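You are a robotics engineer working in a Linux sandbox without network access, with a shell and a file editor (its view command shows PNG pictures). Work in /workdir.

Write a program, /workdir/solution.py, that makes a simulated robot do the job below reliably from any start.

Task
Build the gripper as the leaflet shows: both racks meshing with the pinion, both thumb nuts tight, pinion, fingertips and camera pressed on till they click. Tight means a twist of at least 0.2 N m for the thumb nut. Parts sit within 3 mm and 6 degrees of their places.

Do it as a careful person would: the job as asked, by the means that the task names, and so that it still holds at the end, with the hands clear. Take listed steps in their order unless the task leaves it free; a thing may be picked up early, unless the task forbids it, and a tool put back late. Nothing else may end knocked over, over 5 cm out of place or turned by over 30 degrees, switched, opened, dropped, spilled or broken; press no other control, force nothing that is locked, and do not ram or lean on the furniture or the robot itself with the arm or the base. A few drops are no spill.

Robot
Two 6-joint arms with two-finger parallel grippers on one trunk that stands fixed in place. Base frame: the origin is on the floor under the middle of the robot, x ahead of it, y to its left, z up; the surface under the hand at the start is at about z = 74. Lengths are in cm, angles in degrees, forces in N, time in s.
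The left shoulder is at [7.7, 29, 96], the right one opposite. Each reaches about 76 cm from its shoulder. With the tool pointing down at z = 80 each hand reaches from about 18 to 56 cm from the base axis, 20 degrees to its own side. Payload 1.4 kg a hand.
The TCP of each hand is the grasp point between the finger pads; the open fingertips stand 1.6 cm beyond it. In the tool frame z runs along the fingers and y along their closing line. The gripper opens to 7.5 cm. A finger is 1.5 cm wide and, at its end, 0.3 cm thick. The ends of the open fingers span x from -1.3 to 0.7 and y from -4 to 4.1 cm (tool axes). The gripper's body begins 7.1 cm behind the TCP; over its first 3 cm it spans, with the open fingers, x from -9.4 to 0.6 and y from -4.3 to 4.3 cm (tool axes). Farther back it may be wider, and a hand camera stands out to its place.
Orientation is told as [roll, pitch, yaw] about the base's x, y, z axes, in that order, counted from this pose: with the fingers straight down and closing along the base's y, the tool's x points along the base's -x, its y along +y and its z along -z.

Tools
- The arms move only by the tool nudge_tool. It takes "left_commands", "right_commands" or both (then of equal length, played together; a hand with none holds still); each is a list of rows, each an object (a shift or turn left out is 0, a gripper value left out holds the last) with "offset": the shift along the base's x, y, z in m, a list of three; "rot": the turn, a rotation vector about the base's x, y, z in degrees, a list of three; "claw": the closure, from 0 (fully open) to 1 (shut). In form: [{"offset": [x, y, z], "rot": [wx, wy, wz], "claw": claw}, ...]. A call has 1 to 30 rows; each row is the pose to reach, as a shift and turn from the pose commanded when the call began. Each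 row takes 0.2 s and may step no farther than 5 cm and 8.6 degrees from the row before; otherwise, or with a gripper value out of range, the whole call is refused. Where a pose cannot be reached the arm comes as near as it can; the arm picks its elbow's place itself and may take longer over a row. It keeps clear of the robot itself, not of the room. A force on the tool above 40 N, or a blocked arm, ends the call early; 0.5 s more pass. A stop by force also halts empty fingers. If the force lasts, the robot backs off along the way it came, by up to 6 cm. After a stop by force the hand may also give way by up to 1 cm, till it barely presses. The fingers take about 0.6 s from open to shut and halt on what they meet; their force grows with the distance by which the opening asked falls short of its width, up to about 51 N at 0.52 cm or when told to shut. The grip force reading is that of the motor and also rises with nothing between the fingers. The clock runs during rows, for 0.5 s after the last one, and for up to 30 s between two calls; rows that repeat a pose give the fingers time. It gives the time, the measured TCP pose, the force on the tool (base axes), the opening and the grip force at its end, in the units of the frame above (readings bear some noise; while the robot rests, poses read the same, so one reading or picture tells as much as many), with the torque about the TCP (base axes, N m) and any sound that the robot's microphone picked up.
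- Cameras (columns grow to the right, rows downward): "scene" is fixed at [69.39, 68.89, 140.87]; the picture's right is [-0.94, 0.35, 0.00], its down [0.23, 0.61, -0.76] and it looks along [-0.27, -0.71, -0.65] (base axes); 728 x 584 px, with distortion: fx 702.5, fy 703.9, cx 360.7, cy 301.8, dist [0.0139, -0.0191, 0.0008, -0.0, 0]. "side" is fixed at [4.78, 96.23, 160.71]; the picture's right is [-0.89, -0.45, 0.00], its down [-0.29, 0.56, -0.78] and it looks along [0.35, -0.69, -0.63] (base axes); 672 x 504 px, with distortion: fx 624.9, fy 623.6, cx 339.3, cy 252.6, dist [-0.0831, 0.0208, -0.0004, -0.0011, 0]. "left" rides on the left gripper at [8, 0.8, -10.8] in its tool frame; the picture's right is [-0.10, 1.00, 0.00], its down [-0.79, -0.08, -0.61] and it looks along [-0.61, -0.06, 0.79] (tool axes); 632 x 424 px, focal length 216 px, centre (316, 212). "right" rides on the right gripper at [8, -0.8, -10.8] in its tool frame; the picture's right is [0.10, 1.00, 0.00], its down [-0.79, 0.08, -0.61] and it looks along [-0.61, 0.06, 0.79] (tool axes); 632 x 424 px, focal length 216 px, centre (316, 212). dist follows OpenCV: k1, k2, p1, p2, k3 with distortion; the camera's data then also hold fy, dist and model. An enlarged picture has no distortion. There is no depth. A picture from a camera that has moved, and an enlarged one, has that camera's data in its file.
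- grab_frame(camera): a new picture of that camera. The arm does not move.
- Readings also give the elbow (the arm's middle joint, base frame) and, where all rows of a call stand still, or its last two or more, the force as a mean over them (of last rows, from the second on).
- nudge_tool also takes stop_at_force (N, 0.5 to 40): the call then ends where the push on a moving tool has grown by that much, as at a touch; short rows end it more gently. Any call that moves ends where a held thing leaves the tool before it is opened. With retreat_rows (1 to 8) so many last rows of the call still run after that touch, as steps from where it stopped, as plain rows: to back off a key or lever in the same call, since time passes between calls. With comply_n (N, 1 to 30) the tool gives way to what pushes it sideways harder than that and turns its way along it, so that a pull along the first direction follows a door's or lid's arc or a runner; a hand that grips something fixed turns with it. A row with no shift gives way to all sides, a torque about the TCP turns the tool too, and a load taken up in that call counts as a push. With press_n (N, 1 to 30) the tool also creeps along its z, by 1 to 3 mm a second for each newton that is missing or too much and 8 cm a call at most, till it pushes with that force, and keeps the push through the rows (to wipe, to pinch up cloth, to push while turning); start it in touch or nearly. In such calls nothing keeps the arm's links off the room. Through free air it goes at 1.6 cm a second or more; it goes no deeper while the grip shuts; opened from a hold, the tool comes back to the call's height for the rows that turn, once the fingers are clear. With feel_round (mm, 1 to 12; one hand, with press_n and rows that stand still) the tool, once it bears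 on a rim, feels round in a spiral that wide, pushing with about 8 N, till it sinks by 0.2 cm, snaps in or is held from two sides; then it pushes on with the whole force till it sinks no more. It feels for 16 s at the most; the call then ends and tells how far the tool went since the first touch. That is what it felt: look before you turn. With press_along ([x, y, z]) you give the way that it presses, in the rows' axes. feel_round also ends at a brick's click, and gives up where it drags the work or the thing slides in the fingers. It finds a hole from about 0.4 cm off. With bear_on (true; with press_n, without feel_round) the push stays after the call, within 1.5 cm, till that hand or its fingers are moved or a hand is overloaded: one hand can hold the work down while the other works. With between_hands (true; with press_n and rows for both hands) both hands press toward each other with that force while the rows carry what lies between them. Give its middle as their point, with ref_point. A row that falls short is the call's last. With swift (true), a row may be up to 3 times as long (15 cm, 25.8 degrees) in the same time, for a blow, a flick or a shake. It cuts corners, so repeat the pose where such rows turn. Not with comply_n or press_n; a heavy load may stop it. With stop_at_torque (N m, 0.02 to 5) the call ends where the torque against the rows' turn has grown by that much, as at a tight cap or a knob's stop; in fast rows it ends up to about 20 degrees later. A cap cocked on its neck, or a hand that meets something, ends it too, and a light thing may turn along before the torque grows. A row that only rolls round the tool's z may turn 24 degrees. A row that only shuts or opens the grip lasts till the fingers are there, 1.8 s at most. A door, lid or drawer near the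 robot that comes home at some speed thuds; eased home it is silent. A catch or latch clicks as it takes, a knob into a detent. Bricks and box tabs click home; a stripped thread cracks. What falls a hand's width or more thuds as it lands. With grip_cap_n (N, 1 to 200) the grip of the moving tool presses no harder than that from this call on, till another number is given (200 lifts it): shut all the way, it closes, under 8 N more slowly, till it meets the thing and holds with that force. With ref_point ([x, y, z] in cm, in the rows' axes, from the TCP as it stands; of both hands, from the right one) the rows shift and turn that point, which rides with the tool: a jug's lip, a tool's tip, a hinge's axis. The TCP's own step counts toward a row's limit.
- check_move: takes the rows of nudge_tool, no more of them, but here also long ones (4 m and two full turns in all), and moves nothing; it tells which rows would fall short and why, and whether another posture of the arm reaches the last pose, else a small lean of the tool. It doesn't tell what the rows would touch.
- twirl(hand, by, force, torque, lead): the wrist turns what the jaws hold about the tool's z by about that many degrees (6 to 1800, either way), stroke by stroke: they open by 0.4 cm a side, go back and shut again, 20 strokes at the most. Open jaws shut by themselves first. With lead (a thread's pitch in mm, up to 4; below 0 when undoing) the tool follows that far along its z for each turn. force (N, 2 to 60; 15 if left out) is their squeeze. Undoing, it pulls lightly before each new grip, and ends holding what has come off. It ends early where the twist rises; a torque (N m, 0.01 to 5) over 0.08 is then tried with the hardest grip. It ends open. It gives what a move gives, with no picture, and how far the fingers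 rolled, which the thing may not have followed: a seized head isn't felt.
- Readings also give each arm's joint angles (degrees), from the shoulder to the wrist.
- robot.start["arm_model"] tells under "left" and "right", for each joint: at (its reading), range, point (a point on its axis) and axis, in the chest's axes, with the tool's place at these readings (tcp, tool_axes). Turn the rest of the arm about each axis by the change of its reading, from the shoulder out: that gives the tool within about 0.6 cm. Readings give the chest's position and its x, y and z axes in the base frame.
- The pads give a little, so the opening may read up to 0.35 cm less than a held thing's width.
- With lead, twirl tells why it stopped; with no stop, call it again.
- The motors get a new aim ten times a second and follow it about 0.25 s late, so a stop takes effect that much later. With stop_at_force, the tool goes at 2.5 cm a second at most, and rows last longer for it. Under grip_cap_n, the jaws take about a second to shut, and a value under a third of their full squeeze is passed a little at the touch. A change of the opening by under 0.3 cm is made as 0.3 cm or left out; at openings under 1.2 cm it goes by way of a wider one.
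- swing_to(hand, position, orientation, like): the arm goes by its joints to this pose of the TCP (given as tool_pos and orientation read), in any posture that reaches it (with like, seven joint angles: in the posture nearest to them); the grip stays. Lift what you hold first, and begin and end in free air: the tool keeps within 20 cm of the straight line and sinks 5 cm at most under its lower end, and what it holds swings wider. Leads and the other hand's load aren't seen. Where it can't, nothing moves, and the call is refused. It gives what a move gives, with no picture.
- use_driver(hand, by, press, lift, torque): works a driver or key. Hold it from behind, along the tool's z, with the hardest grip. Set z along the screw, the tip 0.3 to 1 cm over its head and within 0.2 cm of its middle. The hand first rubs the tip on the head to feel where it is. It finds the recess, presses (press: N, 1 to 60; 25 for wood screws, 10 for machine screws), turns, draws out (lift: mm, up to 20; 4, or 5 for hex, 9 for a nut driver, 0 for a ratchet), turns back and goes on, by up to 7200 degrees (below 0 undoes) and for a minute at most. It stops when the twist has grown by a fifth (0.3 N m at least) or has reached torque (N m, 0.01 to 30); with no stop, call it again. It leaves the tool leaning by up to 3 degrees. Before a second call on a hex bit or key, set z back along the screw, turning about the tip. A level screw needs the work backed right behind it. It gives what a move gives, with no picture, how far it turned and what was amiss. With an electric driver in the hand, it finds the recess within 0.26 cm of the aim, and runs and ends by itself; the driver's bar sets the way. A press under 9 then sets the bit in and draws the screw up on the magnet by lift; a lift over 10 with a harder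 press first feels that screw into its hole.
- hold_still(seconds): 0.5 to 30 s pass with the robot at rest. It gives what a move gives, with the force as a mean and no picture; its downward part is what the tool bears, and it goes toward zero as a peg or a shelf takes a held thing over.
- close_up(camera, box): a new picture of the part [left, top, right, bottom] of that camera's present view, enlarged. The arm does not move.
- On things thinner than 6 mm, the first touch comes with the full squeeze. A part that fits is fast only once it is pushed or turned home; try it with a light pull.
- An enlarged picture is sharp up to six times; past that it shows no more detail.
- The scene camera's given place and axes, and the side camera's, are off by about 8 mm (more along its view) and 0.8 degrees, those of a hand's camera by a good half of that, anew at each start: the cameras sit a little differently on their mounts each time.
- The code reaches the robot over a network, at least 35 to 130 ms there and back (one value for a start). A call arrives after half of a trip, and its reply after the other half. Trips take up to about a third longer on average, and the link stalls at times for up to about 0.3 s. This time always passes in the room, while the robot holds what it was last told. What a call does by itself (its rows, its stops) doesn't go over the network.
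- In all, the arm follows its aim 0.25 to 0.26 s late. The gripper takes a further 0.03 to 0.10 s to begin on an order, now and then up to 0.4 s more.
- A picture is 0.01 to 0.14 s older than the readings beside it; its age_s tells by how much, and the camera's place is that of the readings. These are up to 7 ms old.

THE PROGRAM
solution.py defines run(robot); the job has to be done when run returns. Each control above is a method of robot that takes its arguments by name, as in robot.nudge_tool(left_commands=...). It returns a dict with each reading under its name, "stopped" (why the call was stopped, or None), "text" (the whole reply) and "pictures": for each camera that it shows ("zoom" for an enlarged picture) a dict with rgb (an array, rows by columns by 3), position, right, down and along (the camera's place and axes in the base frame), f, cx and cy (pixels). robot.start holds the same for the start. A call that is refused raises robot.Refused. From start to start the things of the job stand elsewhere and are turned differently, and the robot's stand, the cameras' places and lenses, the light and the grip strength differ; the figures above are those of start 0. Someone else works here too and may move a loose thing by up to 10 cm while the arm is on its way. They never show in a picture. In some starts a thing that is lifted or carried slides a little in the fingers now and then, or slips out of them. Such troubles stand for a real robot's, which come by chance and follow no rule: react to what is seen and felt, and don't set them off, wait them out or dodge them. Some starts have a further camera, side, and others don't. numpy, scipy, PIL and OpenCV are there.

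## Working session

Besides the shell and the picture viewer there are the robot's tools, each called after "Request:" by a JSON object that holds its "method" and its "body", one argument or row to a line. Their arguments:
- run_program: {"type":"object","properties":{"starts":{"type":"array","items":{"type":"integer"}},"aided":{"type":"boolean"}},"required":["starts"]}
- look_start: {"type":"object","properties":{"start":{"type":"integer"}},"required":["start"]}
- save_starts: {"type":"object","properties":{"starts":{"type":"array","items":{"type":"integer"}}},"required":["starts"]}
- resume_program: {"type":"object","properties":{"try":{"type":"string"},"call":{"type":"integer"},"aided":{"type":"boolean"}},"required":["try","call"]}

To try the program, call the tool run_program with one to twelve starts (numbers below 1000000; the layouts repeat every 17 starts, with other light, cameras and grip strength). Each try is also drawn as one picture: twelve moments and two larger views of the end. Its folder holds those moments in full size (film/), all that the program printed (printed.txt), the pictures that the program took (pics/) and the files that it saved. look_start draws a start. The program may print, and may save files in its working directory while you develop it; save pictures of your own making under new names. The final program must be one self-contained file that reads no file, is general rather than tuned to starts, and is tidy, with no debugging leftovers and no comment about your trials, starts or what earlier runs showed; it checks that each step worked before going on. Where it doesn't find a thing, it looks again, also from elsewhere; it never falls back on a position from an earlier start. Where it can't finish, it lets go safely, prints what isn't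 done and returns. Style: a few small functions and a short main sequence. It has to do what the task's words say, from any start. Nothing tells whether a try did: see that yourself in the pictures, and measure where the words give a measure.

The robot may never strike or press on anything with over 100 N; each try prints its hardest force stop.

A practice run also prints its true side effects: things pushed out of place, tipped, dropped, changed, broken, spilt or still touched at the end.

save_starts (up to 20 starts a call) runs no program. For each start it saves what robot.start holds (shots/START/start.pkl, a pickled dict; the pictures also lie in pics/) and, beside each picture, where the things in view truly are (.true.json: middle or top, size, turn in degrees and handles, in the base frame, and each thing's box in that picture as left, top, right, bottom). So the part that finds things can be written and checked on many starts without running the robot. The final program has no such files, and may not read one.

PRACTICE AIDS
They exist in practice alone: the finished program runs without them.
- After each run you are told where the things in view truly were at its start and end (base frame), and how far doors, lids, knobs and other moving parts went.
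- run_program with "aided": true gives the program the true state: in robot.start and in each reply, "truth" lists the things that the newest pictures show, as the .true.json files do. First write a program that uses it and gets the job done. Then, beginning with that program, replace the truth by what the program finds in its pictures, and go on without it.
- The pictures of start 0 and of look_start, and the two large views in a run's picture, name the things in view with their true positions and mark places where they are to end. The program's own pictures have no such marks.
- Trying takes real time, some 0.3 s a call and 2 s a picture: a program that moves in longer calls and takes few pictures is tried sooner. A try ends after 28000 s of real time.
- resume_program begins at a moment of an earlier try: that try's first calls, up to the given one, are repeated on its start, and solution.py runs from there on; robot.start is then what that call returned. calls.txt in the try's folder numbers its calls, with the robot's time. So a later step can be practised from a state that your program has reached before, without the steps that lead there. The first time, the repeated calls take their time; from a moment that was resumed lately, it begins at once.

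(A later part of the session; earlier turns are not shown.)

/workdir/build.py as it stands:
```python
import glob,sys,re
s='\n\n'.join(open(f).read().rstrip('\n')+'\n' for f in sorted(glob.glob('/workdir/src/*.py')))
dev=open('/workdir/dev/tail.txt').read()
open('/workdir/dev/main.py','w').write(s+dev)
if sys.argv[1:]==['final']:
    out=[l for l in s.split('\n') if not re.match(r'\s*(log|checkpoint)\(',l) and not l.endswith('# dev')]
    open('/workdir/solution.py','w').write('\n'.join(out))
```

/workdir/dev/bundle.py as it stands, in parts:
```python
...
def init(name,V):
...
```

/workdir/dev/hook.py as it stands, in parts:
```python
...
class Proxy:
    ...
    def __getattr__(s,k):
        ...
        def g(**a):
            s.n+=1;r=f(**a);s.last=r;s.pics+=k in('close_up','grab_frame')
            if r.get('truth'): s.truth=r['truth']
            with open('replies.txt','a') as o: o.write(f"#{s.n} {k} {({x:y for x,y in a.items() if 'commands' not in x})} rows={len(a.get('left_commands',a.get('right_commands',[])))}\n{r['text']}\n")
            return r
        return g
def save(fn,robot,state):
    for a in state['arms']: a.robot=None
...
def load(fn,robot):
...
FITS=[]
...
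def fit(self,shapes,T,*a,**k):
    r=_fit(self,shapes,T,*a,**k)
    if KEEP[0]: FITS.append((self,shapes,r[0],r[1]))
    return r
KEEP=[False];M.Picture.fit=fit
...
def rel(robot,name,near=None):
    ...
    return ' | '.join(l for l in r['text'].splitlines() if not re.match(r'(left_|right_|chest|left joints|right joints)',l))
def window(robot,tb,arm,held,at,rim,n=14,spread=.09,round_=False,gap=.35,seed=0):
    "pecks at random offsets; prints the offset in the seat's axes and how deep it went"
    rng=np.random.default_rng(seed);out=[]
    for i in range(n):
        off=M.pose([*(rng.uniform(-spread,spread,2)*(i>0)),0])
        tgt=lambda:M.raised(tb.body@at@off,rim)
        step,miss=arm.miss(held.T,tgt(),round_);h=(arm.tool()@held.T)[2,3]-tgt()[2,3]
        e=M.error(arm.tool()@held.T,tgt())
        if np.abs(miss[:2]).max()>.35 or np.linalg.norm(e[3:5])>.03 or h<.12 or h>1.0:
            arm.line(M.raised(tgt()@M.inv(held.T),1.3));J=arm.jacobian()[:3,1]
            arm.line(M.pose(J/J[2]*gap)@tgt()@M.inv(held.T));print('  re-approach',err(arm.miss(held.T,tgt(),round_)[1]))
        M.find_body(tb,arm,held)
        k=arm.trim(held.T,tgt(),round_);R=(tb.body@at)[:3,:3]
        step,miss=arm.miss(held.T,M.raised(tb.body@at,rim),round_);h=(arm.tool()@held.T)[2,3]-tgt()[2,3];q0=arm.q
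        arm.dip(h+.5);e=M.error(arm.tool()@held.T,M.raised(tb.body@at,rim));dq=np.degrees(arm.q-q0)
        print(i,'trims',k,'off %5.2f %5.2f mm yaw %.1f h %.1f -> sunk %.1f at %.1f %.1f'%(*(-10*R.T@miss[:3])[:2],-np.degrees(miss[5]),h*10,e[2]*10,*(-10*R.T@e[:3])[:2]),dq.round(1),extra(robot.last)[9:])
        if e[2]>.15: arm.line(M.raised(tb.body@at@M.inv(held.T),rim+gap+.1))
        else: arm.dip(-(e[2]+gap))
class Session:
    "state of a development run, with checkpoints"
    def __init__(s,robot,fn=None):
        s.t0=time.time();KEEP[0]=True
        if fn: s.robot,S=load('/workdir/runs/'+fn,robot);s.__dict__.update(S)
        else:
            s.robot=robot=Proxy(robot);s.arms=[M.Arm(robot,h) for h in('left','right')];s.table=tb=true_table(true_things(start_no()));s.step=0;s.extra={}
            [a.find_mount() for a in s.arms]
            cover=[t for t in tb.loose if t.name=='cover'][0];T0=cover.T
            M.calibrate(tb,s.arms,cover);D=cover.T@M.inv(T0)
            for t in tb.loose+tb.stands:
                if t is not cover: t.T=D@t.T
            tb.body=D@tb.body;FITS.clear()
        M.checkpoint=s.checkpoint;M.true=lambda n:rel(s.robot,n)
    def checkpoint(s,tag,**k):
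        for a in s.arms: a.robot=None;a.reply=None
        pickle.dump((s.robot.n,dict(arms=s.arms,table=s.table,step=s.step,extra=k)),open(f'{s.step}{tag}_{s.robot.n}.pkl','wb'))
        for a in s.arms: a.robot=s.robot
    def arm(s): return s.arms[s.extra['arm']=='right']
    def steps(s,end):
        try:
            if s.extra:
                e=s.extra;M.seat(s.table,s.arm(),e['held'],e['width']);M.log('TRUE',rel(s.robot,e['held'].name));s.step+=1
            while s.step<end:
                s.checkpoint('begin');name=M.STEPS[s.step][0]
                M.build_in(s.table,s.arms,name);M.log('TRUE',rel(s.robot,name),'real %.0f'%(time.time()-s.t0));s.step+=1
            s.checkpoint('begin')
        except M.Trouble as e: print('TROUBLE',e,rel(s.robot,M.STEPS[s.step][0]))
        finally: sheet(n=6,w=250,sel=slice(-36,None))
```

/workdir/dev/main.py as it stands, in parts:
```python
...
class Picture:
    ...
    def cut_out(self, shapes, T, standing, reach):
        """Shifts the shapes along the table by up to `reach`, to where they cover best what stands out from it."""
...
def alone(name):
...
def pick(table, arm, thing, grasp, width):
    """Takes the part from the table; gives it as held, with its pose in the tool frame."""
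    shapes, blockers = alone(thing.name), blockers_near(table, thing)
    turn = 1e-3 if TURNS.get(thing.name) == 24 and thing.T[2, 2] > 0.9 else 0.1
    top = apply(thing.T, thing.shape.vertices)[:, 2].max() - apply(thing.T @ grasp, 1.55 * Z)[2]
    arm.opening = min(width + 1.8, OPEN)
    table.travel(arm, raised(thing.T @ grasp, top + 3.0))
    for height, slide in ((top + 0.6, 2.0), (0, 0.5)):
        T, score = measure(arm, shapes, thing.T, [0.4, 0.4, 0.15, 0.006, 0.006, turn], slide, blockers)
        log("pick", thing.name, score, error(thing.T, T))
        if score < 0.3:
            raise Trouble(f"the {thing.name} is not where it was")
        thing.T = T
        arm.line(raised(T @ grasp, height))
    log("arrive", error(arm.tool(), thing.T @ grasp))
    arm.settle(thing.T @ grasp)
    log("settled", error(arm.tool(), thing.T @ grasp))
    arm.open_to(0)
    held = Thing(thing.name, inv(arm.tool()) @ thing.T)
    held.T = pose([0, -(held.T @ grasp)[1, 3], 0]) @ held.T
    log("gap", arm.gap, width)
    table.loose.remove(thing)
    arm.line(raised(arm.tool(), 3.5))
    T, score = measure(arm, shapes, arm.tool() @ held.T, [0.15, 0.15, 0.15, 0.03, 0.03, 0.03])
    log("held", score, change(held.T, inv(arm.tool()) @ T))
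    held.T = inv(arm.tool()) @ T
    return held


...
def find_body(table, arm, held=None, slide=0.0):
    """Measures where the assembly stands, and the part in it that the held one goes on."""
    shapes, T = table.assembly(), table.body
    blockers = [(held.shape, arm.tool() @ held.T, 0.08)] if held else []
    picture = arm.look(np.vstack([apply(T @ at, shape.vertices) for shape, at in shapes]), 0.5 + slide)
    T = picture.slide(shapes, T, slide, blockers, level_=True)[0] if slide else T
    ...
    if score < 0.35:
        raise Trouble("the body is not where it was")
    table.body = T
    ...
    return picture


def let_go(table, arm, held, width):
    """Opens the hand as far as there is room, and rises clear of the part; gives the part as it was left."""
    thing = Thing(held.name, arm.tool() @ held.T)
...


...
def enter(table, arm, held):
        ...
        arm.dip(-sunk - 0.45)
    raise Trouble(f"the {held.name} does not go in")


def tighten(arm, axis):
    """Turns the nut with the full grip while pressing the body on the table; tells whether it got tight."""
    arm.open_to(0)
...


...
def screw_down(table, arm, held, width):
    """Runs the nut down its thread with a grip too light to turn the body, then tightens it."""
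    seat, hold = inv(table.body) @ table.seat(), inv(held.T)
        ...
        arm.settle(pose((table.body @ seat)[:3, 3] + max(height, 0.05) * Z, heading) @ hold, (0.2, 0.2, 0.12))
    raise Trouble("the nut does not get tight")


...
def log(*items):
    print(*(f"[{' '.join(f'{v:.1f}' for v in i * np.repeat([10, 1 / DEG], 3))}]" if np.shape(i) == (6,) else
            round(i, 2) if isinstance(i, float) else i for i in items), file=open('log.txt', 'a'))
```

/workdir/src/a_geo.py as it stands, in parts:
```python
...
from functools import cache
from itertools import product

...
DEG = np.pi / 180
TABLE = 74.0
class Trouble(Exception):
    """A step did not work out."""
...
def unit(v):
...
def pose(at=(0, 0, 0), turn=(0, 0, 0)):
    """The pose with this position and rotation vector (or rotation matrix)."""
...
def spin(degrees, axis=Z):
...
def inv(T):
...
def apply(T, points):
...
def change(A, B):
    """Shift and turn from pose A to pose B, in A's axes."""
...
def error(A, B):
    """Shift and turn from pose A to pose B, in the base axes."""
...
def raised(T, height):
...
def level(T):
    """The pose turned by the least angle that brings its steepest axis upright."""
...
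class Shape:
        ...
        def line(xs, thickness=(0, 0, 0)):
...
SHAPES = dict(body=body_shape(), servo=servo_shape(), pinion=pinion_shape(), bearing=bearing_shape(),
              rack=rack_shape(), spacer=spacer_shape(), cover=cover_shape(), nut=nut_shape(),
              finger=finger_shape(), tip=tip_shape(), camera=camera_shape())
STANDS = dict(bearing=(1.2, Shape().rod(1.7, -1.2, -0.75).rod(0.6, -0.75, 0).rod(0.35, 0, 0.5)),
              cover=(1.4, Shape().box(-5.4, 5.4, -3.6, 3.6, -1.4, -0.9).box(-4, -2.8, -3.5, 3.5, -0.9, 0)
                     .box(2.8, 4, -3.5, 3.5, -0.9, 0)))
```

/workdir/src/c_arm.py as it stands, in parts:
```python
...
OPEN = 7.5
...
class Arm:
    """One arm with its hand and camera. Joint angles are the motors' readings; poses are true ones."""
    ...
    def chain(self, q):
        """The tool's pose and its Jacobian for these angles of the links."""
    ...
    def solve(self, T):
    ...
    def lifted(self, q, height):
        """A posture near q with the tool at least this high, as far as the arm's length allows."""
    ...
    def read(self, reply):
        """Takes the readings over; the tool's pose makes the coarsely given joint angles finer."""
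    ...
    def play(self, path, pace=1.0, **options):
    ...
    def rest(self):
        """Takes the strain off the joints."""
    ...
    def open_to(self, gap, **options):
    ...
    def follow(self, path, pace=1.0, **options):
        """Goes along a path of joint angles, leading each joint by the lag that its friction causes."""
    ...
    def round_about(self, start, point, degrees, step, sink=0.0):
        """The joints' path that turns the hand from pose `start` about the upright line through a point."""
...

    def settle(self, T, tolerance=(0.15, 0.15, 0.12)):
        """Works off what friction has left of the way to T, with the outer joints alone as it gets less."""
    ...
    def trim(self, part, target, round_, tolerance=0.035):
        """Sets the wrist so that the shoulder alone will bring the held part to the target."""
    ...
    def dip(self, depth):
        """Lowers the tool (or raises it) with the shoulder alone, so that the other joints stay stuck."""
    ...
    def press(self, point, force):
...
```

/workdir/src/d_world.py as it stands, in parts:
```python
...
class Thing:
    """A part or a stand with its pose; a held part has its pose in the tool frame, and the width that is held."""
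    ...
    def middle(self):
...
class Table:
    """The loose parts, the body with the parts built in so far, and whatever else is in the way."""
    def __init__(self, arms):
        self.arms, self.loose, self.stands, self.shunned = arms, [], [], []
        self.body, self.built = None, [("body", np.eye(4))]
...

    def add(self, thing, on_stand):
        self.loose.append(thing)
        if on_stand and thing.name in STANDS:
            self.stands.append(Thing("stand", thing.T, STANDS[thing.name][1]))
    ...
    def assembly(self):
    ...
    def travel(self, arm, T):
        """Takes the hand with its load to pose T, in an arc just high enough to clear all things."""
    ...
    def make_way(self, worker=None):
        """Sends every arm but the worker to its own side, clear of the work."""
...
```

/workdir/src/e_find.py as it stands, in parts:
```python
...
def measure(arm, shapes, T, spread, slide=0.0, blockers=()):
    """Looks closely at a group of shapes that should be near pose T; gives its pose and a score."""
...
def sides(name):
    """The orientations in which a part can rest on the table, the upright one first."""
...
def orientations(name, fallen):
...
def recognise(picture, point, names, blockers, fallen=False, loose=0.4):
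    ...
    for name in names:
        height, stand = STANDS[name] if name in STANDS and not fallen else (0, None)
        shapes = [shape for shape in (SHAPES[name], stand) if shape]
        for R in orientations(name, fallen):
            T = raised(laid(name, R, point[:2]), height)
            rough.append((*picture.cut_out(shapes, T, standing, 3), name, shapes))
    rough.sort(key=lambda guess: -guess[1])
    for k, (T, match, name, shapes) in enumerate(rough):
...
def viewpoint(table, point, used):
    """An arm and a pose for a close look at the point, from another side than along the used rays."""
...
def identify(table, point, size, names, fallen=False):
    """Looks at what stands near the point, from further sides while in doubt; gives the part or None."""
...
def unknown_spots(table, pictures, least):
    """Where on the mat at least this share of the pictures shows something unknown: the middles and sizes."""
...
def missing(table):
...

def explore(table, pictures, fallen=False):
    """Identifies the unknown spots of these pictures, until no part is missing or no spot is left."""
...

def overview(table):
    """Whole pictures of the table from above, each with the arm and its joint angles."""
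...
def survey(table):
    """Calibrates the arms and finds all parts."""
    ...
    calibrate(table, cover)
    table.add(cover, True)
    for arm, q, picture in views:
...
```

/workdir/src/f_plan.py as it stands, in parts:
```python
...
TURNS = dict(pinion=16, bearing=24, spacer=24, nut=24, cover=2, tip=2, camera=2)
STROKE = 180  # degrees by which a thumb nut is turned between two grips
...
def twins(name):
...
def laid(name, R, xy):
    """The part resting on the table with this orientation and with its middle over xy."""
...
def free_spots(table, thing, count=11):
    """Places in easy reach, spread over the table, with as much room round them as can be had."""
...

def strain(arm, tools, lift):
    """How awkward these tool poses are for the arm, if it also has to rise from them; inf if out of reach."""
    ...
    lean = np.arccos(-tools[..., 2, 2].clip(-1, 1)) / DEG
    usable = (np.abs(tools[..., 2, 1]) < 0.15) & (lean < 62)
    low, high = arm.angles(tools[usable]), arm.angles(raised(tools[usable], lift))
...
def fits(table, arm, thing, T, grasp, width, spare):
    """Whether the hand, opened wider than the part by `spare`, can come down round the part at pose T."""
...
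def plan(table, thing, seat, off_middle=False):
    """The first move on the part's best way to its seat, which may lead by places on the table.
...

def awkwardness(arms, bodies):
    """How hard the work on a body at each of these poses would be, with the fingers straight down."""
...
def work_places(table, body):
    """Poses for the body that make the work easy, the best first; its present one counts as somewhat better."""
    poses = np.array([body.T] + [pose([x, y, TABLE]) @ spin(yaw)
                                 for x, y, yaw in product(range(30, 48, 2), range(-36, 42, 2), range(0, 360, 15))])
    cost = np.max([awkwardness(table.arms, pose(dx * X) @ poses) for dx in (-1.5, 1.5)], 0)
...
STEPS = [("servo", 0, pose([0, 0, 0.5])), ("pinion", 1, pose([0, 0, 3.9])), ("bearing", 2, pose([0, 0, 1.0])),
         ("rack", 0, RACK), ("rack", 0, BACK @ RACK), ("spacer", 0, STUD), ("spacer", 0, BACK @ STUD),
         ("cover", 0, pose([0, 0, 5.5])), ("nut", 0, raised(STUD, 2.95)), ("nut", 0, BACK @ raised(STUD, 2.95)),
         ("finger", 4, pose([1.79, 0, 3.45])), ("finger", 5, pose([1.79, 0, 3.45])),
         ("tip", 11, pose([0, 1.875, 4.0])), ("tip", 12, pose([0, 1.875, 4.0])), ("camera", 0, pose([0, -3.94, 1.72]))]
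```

```bash
cd /workdir && cat > src/g_job.py <<'E'
# ---------------------------------------------------------------- taking and leaving parts

def holding(arm):
    return arm.held is not None and -0.5 < arm.gap - arm.held.width < 0.3


def check_hold(arm):
    """Measures how the held part sits in the fingers, where it may have slid."""
    held, shapes, tool = arm.held, alone(arm.held.name), arm.tool()
    if not holding(arm):
        raise Trouble(f"the {held.name} is not in the hand")
    picture = arm.look(apply(tool @ held.T, held.shape.vertices), 0.8)
    T, score = picture.fit(shapes, tool @ held.T, [0.15, 0.15, 0.15, 0.03, 0.03, 0.03])
    first = score  # dev
    for turn in (0, -8, 8, -16, 16, -28, 28) if score < 0.55 else ():
        start = picture.slide(shapes, tool @ pose(Z) @ spin(turn, Y) @ pose(-Z) @ held.T, 1.3)[0]
        slid = picture.fit(shapes, start, [0.3, 0.15, 0.3, 0.03, 0.1, 0.03], axes=tool)
        T, score = slid if slid[1] > score + 0.06 else (T, score)
    log("held", first, score, error(held.T, inv(tool) @ T), "gap", arm.gap - held.width, true_hold(arm, T))
    if score < 0.3:
        raise Trouble(f"the {held.name} sits askew in the hand")
    held.T = inv(tool) @ T


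def pick(table, arm, thing, grasp, width):
    """Looks at the part twice on the way down, and takes it."""
    shapes, blockers = alone(thing.name), table.blockers(thing.middle, thing)
    turn = 1e-3 if TURNS.get(thing.name) == 24 and thing.T[2, 2] > 0.9 else 0.1
    top = thing.top - apply(thing.T @ grasp, 1.55 * Z)[2]
    arm.opening = min(width + 1.8, OPEN)
    table.travel(arm, raised(thing.T @ grasp, top + 3.0))
    table.loose.remove(thing)
    table.lost = thing.middle
    for height, slide in ((top + 0.6, 1.5), (0, 0.5)):
        T, score = measure(arm, shapes, thing.T, [0.4, 0.4, 0.15, 0.006, 0.006, turn], slide, blockers)
        log("pick", score, error(thing.T, T))
        if score < 0.35:
            raise Trouble(f"the {thing.name} is not where it was")
        thing.T = T
        arm.line(raised(T @ grasp, height))
    arm.settle(thing.T @ grasp)
    log("settled", error(arm.tool(), thing.T @ grasp))
    arm.open_to(0)
    T = inv(arm.tool()) @ thing.T
    arm.held = Thing(thing.name, pose([0, -(T @ grasp)[1, 3], 0]) @ T, width=width)
    if holding(arm):
        arm.rise(3.5)
    check_hold(arm)


def let_go(table, arm):
    """Opens the hand as far as there is room, and rises clear of the part; gives the part as it was left."""
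    held, thing = arm.held, Thing(arm.held.name, arm.tool() @ arm.held.T)
    spare = next((spare for spare in (1.8, 1.2) if fits(table, arm, thing, thing.T, inv(held.T), held.width, spare)), 0.7)
    arm.open_to(held.width + spare)
    arm.held, table.lost = None, thing.middle
    arm.rise(thing.top - apply(arm.tool(), 1.55 * Z)[2] + 2.5)
    return thing


def put_down(table, arm, goal):
    """Sets the held part on the table; gives it as it stands there."""
    table.travel(arm, raised(goal @ inv(arm.held.T), 2.5))
    try:
        check_hold(arm)
    except Trouble:
        if not holding(arm):
            raise
    arm.line(raised(goal @ inv(arm.held.T), 0.3))
    arm.dip((arm.tool() @ arm.held.T)[2, 3] - goal[2, 3] + 0.5)
    log("put", error(goal, arm.tool() @ arm.held.T))
    thing = let_go(table, arm)
    return Thing(thing.name, pose((thing.middle - apply(goal, thing.shape.middle)) * [1, 1, 0]) @ goal)


def fetch(table, name, goal):
    """Takes a part of this kind, by way of the table if need be, so that it can go to the goal; gives the arm."""
    parts = [thing for thing in table.loose if thing.name == name]
    if not parts:
        raise Trouble(f"the {name} is not to be found")
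    thing = min(parts, key=lambda thing: np.linalg.norm(thing.middle - goal[:3, 3]))
    for _ in range(6):
        arm, thing.T, grasp, width, place, last = plan(table, thing, goal)
        log("==", name, arm.side, plan.info[1], "w", width, "at", thing.middle.round(), "lean", *(round(np.sign((T @ grasp)[2, 0]) * -np.arccos(-(T @ grasp)[2, 2].clip(-1, 1)) / DEG) for T in (thing.T, place)))
        table.make_way(arm)
        table.trying = arm, thing.T @ grasp
        pick(table, arm, thing, grasp, width)
        table.trying = arm, place @ grasp
        if last:
            arm.held.T = arm.held.T @ inv(place) @ goal
            return arm
        thing = put_down(table, arm, place)
        table.loose.append(thing)
    raise Trouble(f"the {name} cannot be held as its seat needs")


# ---------------------------------------------------------------- building parts in

# How far a built-in part may shift and turn in its seat.
PLAY = dict(servo=[0.04, 0.04, 0.01, 0.003, 0.003, 0.01], pinion=[0.04, 0.04, 0.01, 0.003, 0.003, 0.06],
            rack=[0.15, 0.03, 0.01, 0.005, 0.002, 0.005], finger=[0.1, 0.05, 0.01, 0.006, 0.006, 0.03],
            nut=[0.01, 0.01, 0.15, 0.002, 0.002, 0.001])
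# How far above its seat a part meets what guides it.
ENTRY = dict(servo=2.65, pinion=0.48, bearing=0.8, rack=0.82, spacer=4.3, cover=2.0, nut=1.35, finger=1.35, tip=2.0, camera=1.1)
CLICKS = ("pinion", "tip", "camera")
TIGHT, THREAD, PITCH = 0.27, 0.65, 0.1


def refit(table, picture, k, spread=None, blockers=()):
    """Fits the k-th built-in part alone; gives its pose on the body, and a score."""
    name, at = table.built[k]
    others = [(shape, table.body @ T, 0.0) for i, (shape, T) in enumerate(table.assembly()) if i != k]
    T, score = picture.fit(alone(name), table.body @ at, spread or PLAY[name], (12, 8, 5, 3, 2, 2)[spread is None:], [*others, *blockers])
    log("refit", name, score, change(table.body @ at, T))
    return (inv(table.body) @ T if score > 0.35 else at), score


def find_body(table, arm, slide=0.0):
    """Measures where the assembly stands, and how the part sits that the held one has to suit."""
    shapes, T = table.assembly(), table.body
    blockers = [(arm.held.shape, arm.tool() @ arm.held.T, 0.08)] if arm.held else []
    picture = arm.look(np.vstack([apply(T @ at, shape.vertices) for shape, at in shapes]), 0.5 + slide)

    def fitted(T):
        return picture.fit(shapes, T, [0.5, 0.5, 0.25, 0.009, 0.009, 0.06], (16, 12, 8, 5, 3, 2, 2), blockers,
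                           raised(level(T), TABLE - T[2, 3]))
    T, score = fitted(picture.slide(shapes, T, slide, blockers, level_=True)[0] if slide else T)
    log("body", score, error(table.body, T))
    if score < 0.4:
        picture = arm.look()
        slid = [picture.slide(shapes, table.body @ spin(yaw), 12, blockers, level_=True) for yaw in range(0, 360, 6)]
        T, score = max((fitted(T) for T, _ in sorted(slid, key=lambda guess: -guess[1])[:8]), key=lambda guess: guess[1])
        log("body again", score, error(table.body, T))
        table.body = T if score > 0.4 else table.body
        raise Trouble("the body is not where it was")
    table.body = T
    if arm.held:
        k = 2 if arm.held.name == "rack" else STEPS[len(table.built) - 1][1]
        if table.built[k][0] in PLAY:
            table.built[k] = table.built[k][0], refit(table, picture, k, None, blockers)[0]
    return picture


def enter(table, arm):
    """Starts the held part into its guide: lines it up by sight, then tries places close by."""
    held = arm.held
    round_, entry = TURNS.get(held.name) == 24, ENTRY[held.name]
    for attempt, aside in enumerate([(0, 0), (0, 0), (1, 0), (-1, 0), (0, 1), (0, -1), (2, 0), (-2, 0), (0, 0)]):
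        if attempt:
            check_hold(arm)
        ahead = unit(arm.tool()[:3, 0] * [1, 1, 0])
        shift = pose(0.07 * (aside[0] * ahead + aside[1] * np.cross(Z, ahead)) + entry * Z)
        mouth = shift @ table.seat()
        miss, gap = arm.miss(held.T, mouth, round_)[1], (arm.tool() @ held.T)[2, 3] - mouth[2, 3]
        if attempt == 0 or np.abs(miss[:2]).max() > 0.35 or np.linalg.norm(miss[3:5]) > 2 * DEG:
            arc = arm.chain(arm.solve(mouth @ inv(held.T)) + arm.bias)[1][:3, 1]
            if gap < 1:
                arm.line(raised(mouth, 1.4) @ inv(held.T))
            arm.line(pose(arc / arc[2] * 0.45) @ mouth @ inv(held.T))
        find_body(table, arm)
        mouth = shift @ table.seat()
        tries = arm.trim(held.T, mouth, round_, 0.045)
        miss, gap = arm.miss(held.T, mouth, round_)[1], (arm.tool() @ held.T)[2, 3] - mouth[2, 3]
        arm.dip(gap + 0.55)
        sunk = mouth[2, 3] - (arm.tool() @ held.T)[2, 3]
        log("enter", aside, tries, miss, "gap", gap, "sunk", sunk, error(arm.tool() @ held.T, mouth), arm.sounds)
        if sunk > min(0.3, 0.4 * entry):
            return
        arm.dip(-sunk - 0.45)
    raise Trouble(f"the {held.name} does not go in")


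def push_home(table, arm):
    """Lowers the part along its guide, and presses it till it clicks if it is one of those."""
    held = arm.held

    def height():
        return (arm.tool() @ held.T)[2, 3] - table.seat()[2, 3]
    if height() > 0.25:
        arm.line(raised(table.seat(), -0.1) @ inv(held.T), 0.7)
    log("down", error(table.seat(), arm.tool() @ held.T))
    for force in (19, 27, 34) if held.name in CLICKS else (5, 9):
        if "snap" not in arm.sounds and (held.name in CLICKS or height() > 0.2):
            arm.press((arm.tool() @ held.T)[:3, 3], force)
            log("pressed", error(table.seat(), arm.tool() @ held.T))
    if "snap" not in arm.sounds and (held.name in CLICKS or height() > 0.4):
        raise Trouble(f"the {held.name} does not go home")
    let_go(table, arm)
    table.built.append((held.name, inv(table.body) @ table.seat()))
    k, seat = len(table.built) - 1, table.built[-1][1]
    picture = find_body(table, arm)
    at, score = refit(table, arm.look(apply(table.body @ seat, held.shape.vertices)), k, [0.2, 0.2, 0.2, 0.03, 0.03, 0.1])
    if "snap" not in arm.sounds and (score < 0.3 or np.linalg.norm(change(seat, at)[:3]) > 0.3):
        table.built.pop()
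        table.loose += [Thing(held.name, table.body @ at)] * (score > 0.35)
        raise Trouble(f"the {held.name} does not sit in its place")
    if held.name in PLAY:
        table.built[k] = held.name, refit(table, picture, k)[0]


def tighten(arm, axis):
    """Turns the nut with the full grip while pressing the body on the table; tells whether it got tight."""
    arm.open_to(0)
    lead, path = arm.load(axis, 11), arm.round_about(arm.tool(), axis, -40, 1.5)
    arm.play([arm.q + lead / 2, arm.q + lead])
    roll, before = arm.q[5], arm.reply[arm.side + "_torque"]  # dev
    try:
        arm.play(path + lead, stop_at_torque=TIGHT)
    except Trouble:
        return "torque" in (arm.reply["stopped"] or "")
    finally:  # dev
        log("tighten", (arm.q[5] - roll) / DEG, before, arm.reply[arm.side + "_torque"], arm.reply[arm.side + "_grip_force"], arm.reply["stopped"], true("nut"))
    return False


def screw_down(table, arm):
    """Runs the nut down its thread with a grip too light to turn the body, then tightens it."""
    arm.line(raised(table.seat(), THREAD - 0.15) @ inv(arm.held.T), 0.7)
    seat, hold, width = inv(table.body) @ table.seat(), inv(arm.held.T), arm.held.width
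    heading, first_roll = level(arm.tool() @ arm.held.T)[:3, :3], arm.q[5]
    table.built.append(("nut", raised(seat, THREAD)))
    arm.held, k, low_strokes = None, len(table.built) - 1, 0
    for stroke in range(26):
        axis = (table.body @ seat)[:3, 3]
        if low_strokes and low_strokes % 2 == 0:
            if tighten(arm, axis):
                arm.open_to(width + 1.2)
                table.built[k] = "nut", seat
                return arm.rise(3.5)
        else:
            arm.open_to(0, grip_cap_n=14)
            arm.follow(arm.round_about(arm.tool(), axis, -STROKE, 15, PITCH * STROKE / 360)[1:], 2.5, swift=True)
            table.built[k] = "nut", raised(table.built[k][1], -PITCH * STROKE / 360)
        arm.open_to(width + 0.9, grip_cap_n=200)
        start = pose(axis + max(table.built[k][1][2, 3] - seat[2, 3], 0) * Z, heading) @ hold
        arm.follow(arm.round_about(start, axis, (arm.q[5] - first_roll) / DEG, 20)[-2::-1], 2.8, swift=True)
        table.built[k] = "nut", refit(table, find_body(table, arm), k)[0]
        height = table.built[k][1][2, 3] - seat[2, 3]
        low_strokes += height < 0.07
        log("stroke", stroke, height, low_strokes, true("nut"))
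        arm.settle(pose((table.body @ seat)[:3, 3] + max(height, 0.05) * Z, heading) @ hold, (0.2, 0.2, 0.12))
    raise Trouble("the nut does not get tight")


# ---------------------------------------------------------------- the job

def place_body(table):
    """Stands the body where the hands can work on it from above."""
    body = next((thing for thing in table.loose if thing.name == "body"), None)
    if body is None:
        raise Trouble("the body is not to be found")
    for goal in islice(work_places(table, body), 6):
        if np.all(goal == body.T):
            break
        try:
            plan(table, body, goal)
        except Trouble:
            continue
        table.loose.append(body := put_down(table, fetch(table, "body", goal), goal))
        break
    table.loose.remove(body)
    table.body = body.T


def build_in(table):
    """Brings the leaflet's next part to its seat."""
    name = STEPS[len(table.built) - 1][0]
    arm = fetch(table, name, table.seat())
    table.travel(arm, raised(table.seat() @ inv(arm.held.T), ENTRY[name] + 2.5))
    check_hold(arm)
    find_body(table, arm, 1.5)
    checkpoint("hover", arm.side)
    arm.sounds = ""
    enter(table, arm)
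    (screw_down if name == "nut" else push_home)(table, arm)
    log("TRUE", true(name))


def free_hands(table):
    """Sets down what a hand still holds, and lifts the hands off the work."""
    for arm in table.arms:
        arm.rest()
        if holding(arm):
            arm.rise(5)
            put_down(table, arm, spare_place(table, arm))
        elif arm.tool()[2, 3] < TABLE + 16:
            if arm.held:
                table.lost, width, arm.held = arm.tool()[:3, 3], arm.held.width, None
                arm.open_to(max(width, arm.gap) + 0.8, grip_cap_n=200)
            arm.rise(4)


def persist(table, step):
    """Tries a step again after trouble, with free hands and after looking for what has got lost."""
    for attempt in range(7):
        try:
            if attempt:
                free_hands(table)
                search(table, attempt > 2)
            return step(table)
        except Trouble as trouble:
            log("TROUBLE", trouble, true(None))
            table.shunned += [table.trying] * (table.trying is not None)
            table.trying, cause = None, trouble
    raise cause


def run(robot):
    table = Table([Arm(robot, side) for side in ("left", "right")])
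    try:
        survey(table)
        persist(table, place_body)
        while len(table.built) <= len(STEPS):
            checkpoint("begin")
            persist(table, build_in)
    except Trouble as trouble:
        print(f"Not done, since {trouble}:", ", ".join(step[0] for step in STEPS[len(table.built) - 1:]))
        free_hands(table)
    table.make_way()
E
python3 - <<'E'
def sub(fn,a,b,n=1):
    s=open(fn).read();assert s.count(a)>=1,(fn,a);open(fn,'w').write(s.replace(a,b) if n==0 else s.replace(a,b,n))
sub('src/a_geo.py',"from itertools import product","from itertools import islice, product")
sub('src/c_arm.py','''    def settle(self''','''    def rise(self, height):
        """Lifts the tool straight up, as far as the arm's length allows."""
        self.follow([self.lifted(self.q, self.tool()[2, 3] + up) for up in np.linspace(0, height, int(height / 1.2) + 2)[1:]])

    def settle(self''')
sub('src/d_world.py','''        self.arms, self.loose, self.stands, self.shunned = arms, [], [], []''','''        self.arms, self.loose, self.stands = arms, [], []
        self.lost, self.trying, self.shunned = None, None, []  # a lost part's last place; (arm, tool pose) tried and failed''')
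sub('src/d_world.py','''    def add(self, thing, on_stand):
        self.loose.append(thing)
        if on_stand and thing.name in STANDS:''','''    def add(self, thing):
        self.loose.append(thing)
        if thing.name in STANDS and thing.T[2, 2] > 0.9 and thing.T[2, 3] > TABLE + 0.7:''')
E_='src/e_find.py'
sub(E_,"table.add(cover, True)","table.add(cover)")
sub(E_,'''        height, stand = STANDS[name] if name in STANDS and not fallen else (0, None)
        shapes = [shape for shape in (SHAPES[name], stand) if shape]
        for R in orientations(name, fallen):
            T = raised(laid(name, R, point[:2]), height)
            rough.append((*picture.cut_out(shapes, T, standing, 3), name, shapes))
''','''        ways = [(R, *STANDS[name]) for R in orientations(name, False) if name in STANDS]
        ways += [(R, 0) for R in orientations(name, fallen) if fallen or not ways]
        for R, height, *stand in ways:
            shapes = [SHAPES[name], *stand]
            rough.append((*picture.cut_out(shapes, raised(laid(name, R, point[:2]), height), standing, 3), name, shapes))
''')
s=open(E_).read()
a=s.index('def explore(');b=s.index('def overview(')
s=s[:a]+'''def explore(table, pictures, near=None):
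    """Identifies the unknown spots of these pictures, until no part is missing or no spot is left.

    With `near`, the spots closest to that point come first, and a part may lie on any side.
    """
    tried, here, shares, fallen = [], pictures[-1].camera[:3, 3], [0.68, 0.45, 0.28], near is not None

    def turn(spot):
        return np.linalg.norm(spot[0] - near) if fallen else np.linalg.norm((spot[0] - here) * [0.5, 1, 0]) + 2 * spot[0][1]
    while missing(table) and shares and len(tried) < (8 if fallen else 40):
        spots = [(point, size) for point, size in unknown_spots(table, pictures, shares[0])
                 if all(np.linalg.norm(point - other) > 1.5 for other in tried)]
        if not spots:
            shares.pop(0)
            continue
        here, size = min(spots, key=turn)
        thing = identify(table, here, min(size, 9), missing(table) if fallen else list(SHAPES), fallen)
        if thing is None or np.linalg.norm(thing.middle - here) < 1.5 + thing.shape.radius / 2:
            tried.append(here)
        if thing:
            table.add(thing)


'''+s[b:]+'''

def search(table, afresh):
    """Looks for the missing parts: from two sides round the place where one got lost, then all over the table."""
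    near, pictures, rays = np.array([38, 0, TABLE]) if table.lost is None else np.r_[table.lost[:2], TABLE + 1], [], []
    for _ in range(2 if missing(table) and not afresh else 0):
        arm, T, ray = viewpoint(table, near, rays)
        if arm:
            table.make_way(arm)
            table.travel(arm, T)
            pictures.append(arm.look())
            rays.append(ray)
    if pictures:
        explore(table, pictures, near)
    if missing(table):
        explore(table, [picture for _, _, picture in overview(table)], near)
'''
open(E_,'w').write(s)
F='src/f_plan.py'
sub(F,'''def awkwardness(''','''def spare_place(table, arm):
    """The easiest free place for the held part, on the side that is about lowest now."""
    held, T = arm.held, arm.tool() @ arm.held.T
    side = max((side @ twin for side in sides(held.name) for twin in twins(held.name)), key=lambda side: side[2, :3] @ T[2, :3])
    places = np.array([laid(held.name, spin(yaw) @ side, xy) for xy in free_spots(table, held) for yaw in range(0, 360, 20)])
    cost = strain(arm, places @ inv(held.T), 5, 1.0) + np.linalg.norm(places[:, :3, 3] - T[:3, 3], axis=1) / 20
    order = np.argsort(cost)
    return next((T for T in places[order[:40]] if fits(table, arm, held, T, inv(held.T), held.width, 1.6)), places[order[0]])


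def awkwardness(''')
sub(F,"def strain(arm, tools, lift):","def strain(arm, tools, lift, slant=0.15):")
sub(F,"(np.abs(tools[..., 2, 1]) < 0.15)","(np.abs(tools[..., 2, 1]) < slant)")
sub(F,"product(range(30, 48, 2), range(-36, 42, 2), range(0, 360, 15))","product(np.arange(31, 47, 2.5), np.arange(-35, 41, 2.5), range(0, 360, 20))")
E
cat > dev/tail.txt <<'E'


def true(name):
    return ""


def true_hold(arm, T):
    return ""


def checkpoint(*a, **k):
    pass


def log(*items):
    print(*(f"[{' '.join(f'{v:.1f}' for v in i * np.repeat([10, 1 / DEG], 3))}]" if np.shape(i) == (6,) else
            round(i, 2) if isinstance(i, float) else i for i in items), file=open('log.txt', 'a'))
E
python3 - <<'E'
s=open('/workdir/dev/hook.py').read()
a=s.index('def window(')
s=s[:a]+'''class Session:
    "a development run with checkpoints"
    def __init__(s,robot,fn=None):
        s.t0=time.time();s.table=None;s.robot=Proxy(robot)
        if fn:
            s.robot.n,s.table,s.side=pickle.load(open('/workdir/runs/'+fn,'rb'))
            for a in s.table.arms: a.robot=s.robot;a.read(robot.start)
        M.checkpoint=s.checkpoint;M.true=s.true;init=M.Table.__init__
        def grab(t,arms):
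            init(t,arms);s.table=s.table or t
        M.Table.__init__=grab
        look=M.Arm.look
        def keep(arm,*a,**k):
            p=look(arm,*a,**k);M.log('#%d'%s.robot.n) if 0 else None;return p
        M.Arm.look=keep
    def true(s,name):
        if name is None:
            s.sheet();return 'call %d t %s'%(s.robot.n,s.robot.last.get('t'))
        return rel(s.robot,name)
    def sheet(s): sheet('fits%d.jpg'%s.robot.n,n=4,w=300,sel=slice(-8,None))
    def checkpoint(s,tag,side=None):
        arms=s.table.arms;keep=[(a.reply,a.lens.smooth,a.lens.rgb) for a in arms]
        for a in arms: a.robot=a.reply=a.lens.smooth=a.lens.rgb=None
        pickle.dump((s.robot.n,s.table,side),open(f'{len(s.table.built)}{tag}_{s.robot.n}.pkl','wb'))
        for a,k in zip(arms,keep): a.robot=s.robot;a.reply,a.lens.smooth,a.lens.rgb=k
        if tag=='begin': M.log('STEP',len(s.table.built),'call',s.robot.n,'t',s.robot.last.get('t'),'real %.0f cpu %.0f'%(time.time()-s.t0,time.process_time()))
    def arm(s): return s.table.arms[s.side=='right']
    def steps(s,end=16):
        try:
            while len(s.table.built)<end: s.checkpoint('begin');M.persist(s.table,M.build_in)
        except M.Trouble as e: print('TROUBLE',e)
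        s.checkpoint('begin')
'''
s=s.replace("    if KEEP[0]: FITS.append((self,shapes,r[0],r[1]))\n","""    if FITS and FITS[-1][0] is self and FITS[-1][1][0][0] is shapes[0][0]:
        if r[1]>FITS[-1][3]: FITS[-1]=(self,shapes,r[0],r[1])
    else: FITS.append((self,shapes,r[0],r[1]));del FITS[:-8]
""")
s=s.replace("""o.write(f"#{s.n} {k} {({x:y for x,y in a.items() if 'commands' not in x})} rows={len(a.get('left_commands',a.get('right_commands',[])))}\\n{r['text']}\\n")""","""o.write(f"#{s.n} {k} {({x:y for x,y in a.items() if 'commands' not in x})} rows={len(a.get('left_commands',a.get('right_commands',[])))}\\n{r['text']}\\n")
            if r.get('stopped') or r.get('heard'): M.log('#%d'%s.n,'stopped:',r.get('stopped'),'heard:',r.get('heard'))""")
open('/workdir/dev/hook.py','w').write(s)
E
python3 build.py; cat > solution.py <<'E'
import sys; sys.path.insert(0,'/workdir/dev')
import hook,main
def run(robot):
    s=hook.Session(robot);main.run(s.robot);print('built',len(s.table.built)-1,'cpu %.0f'%hook.time.process_time())
E
cp solution.py dev/full.py; python3 -c "
import sys;sys.path.insert(0,'dev');import hook,main"
```

```text
(no output)
```

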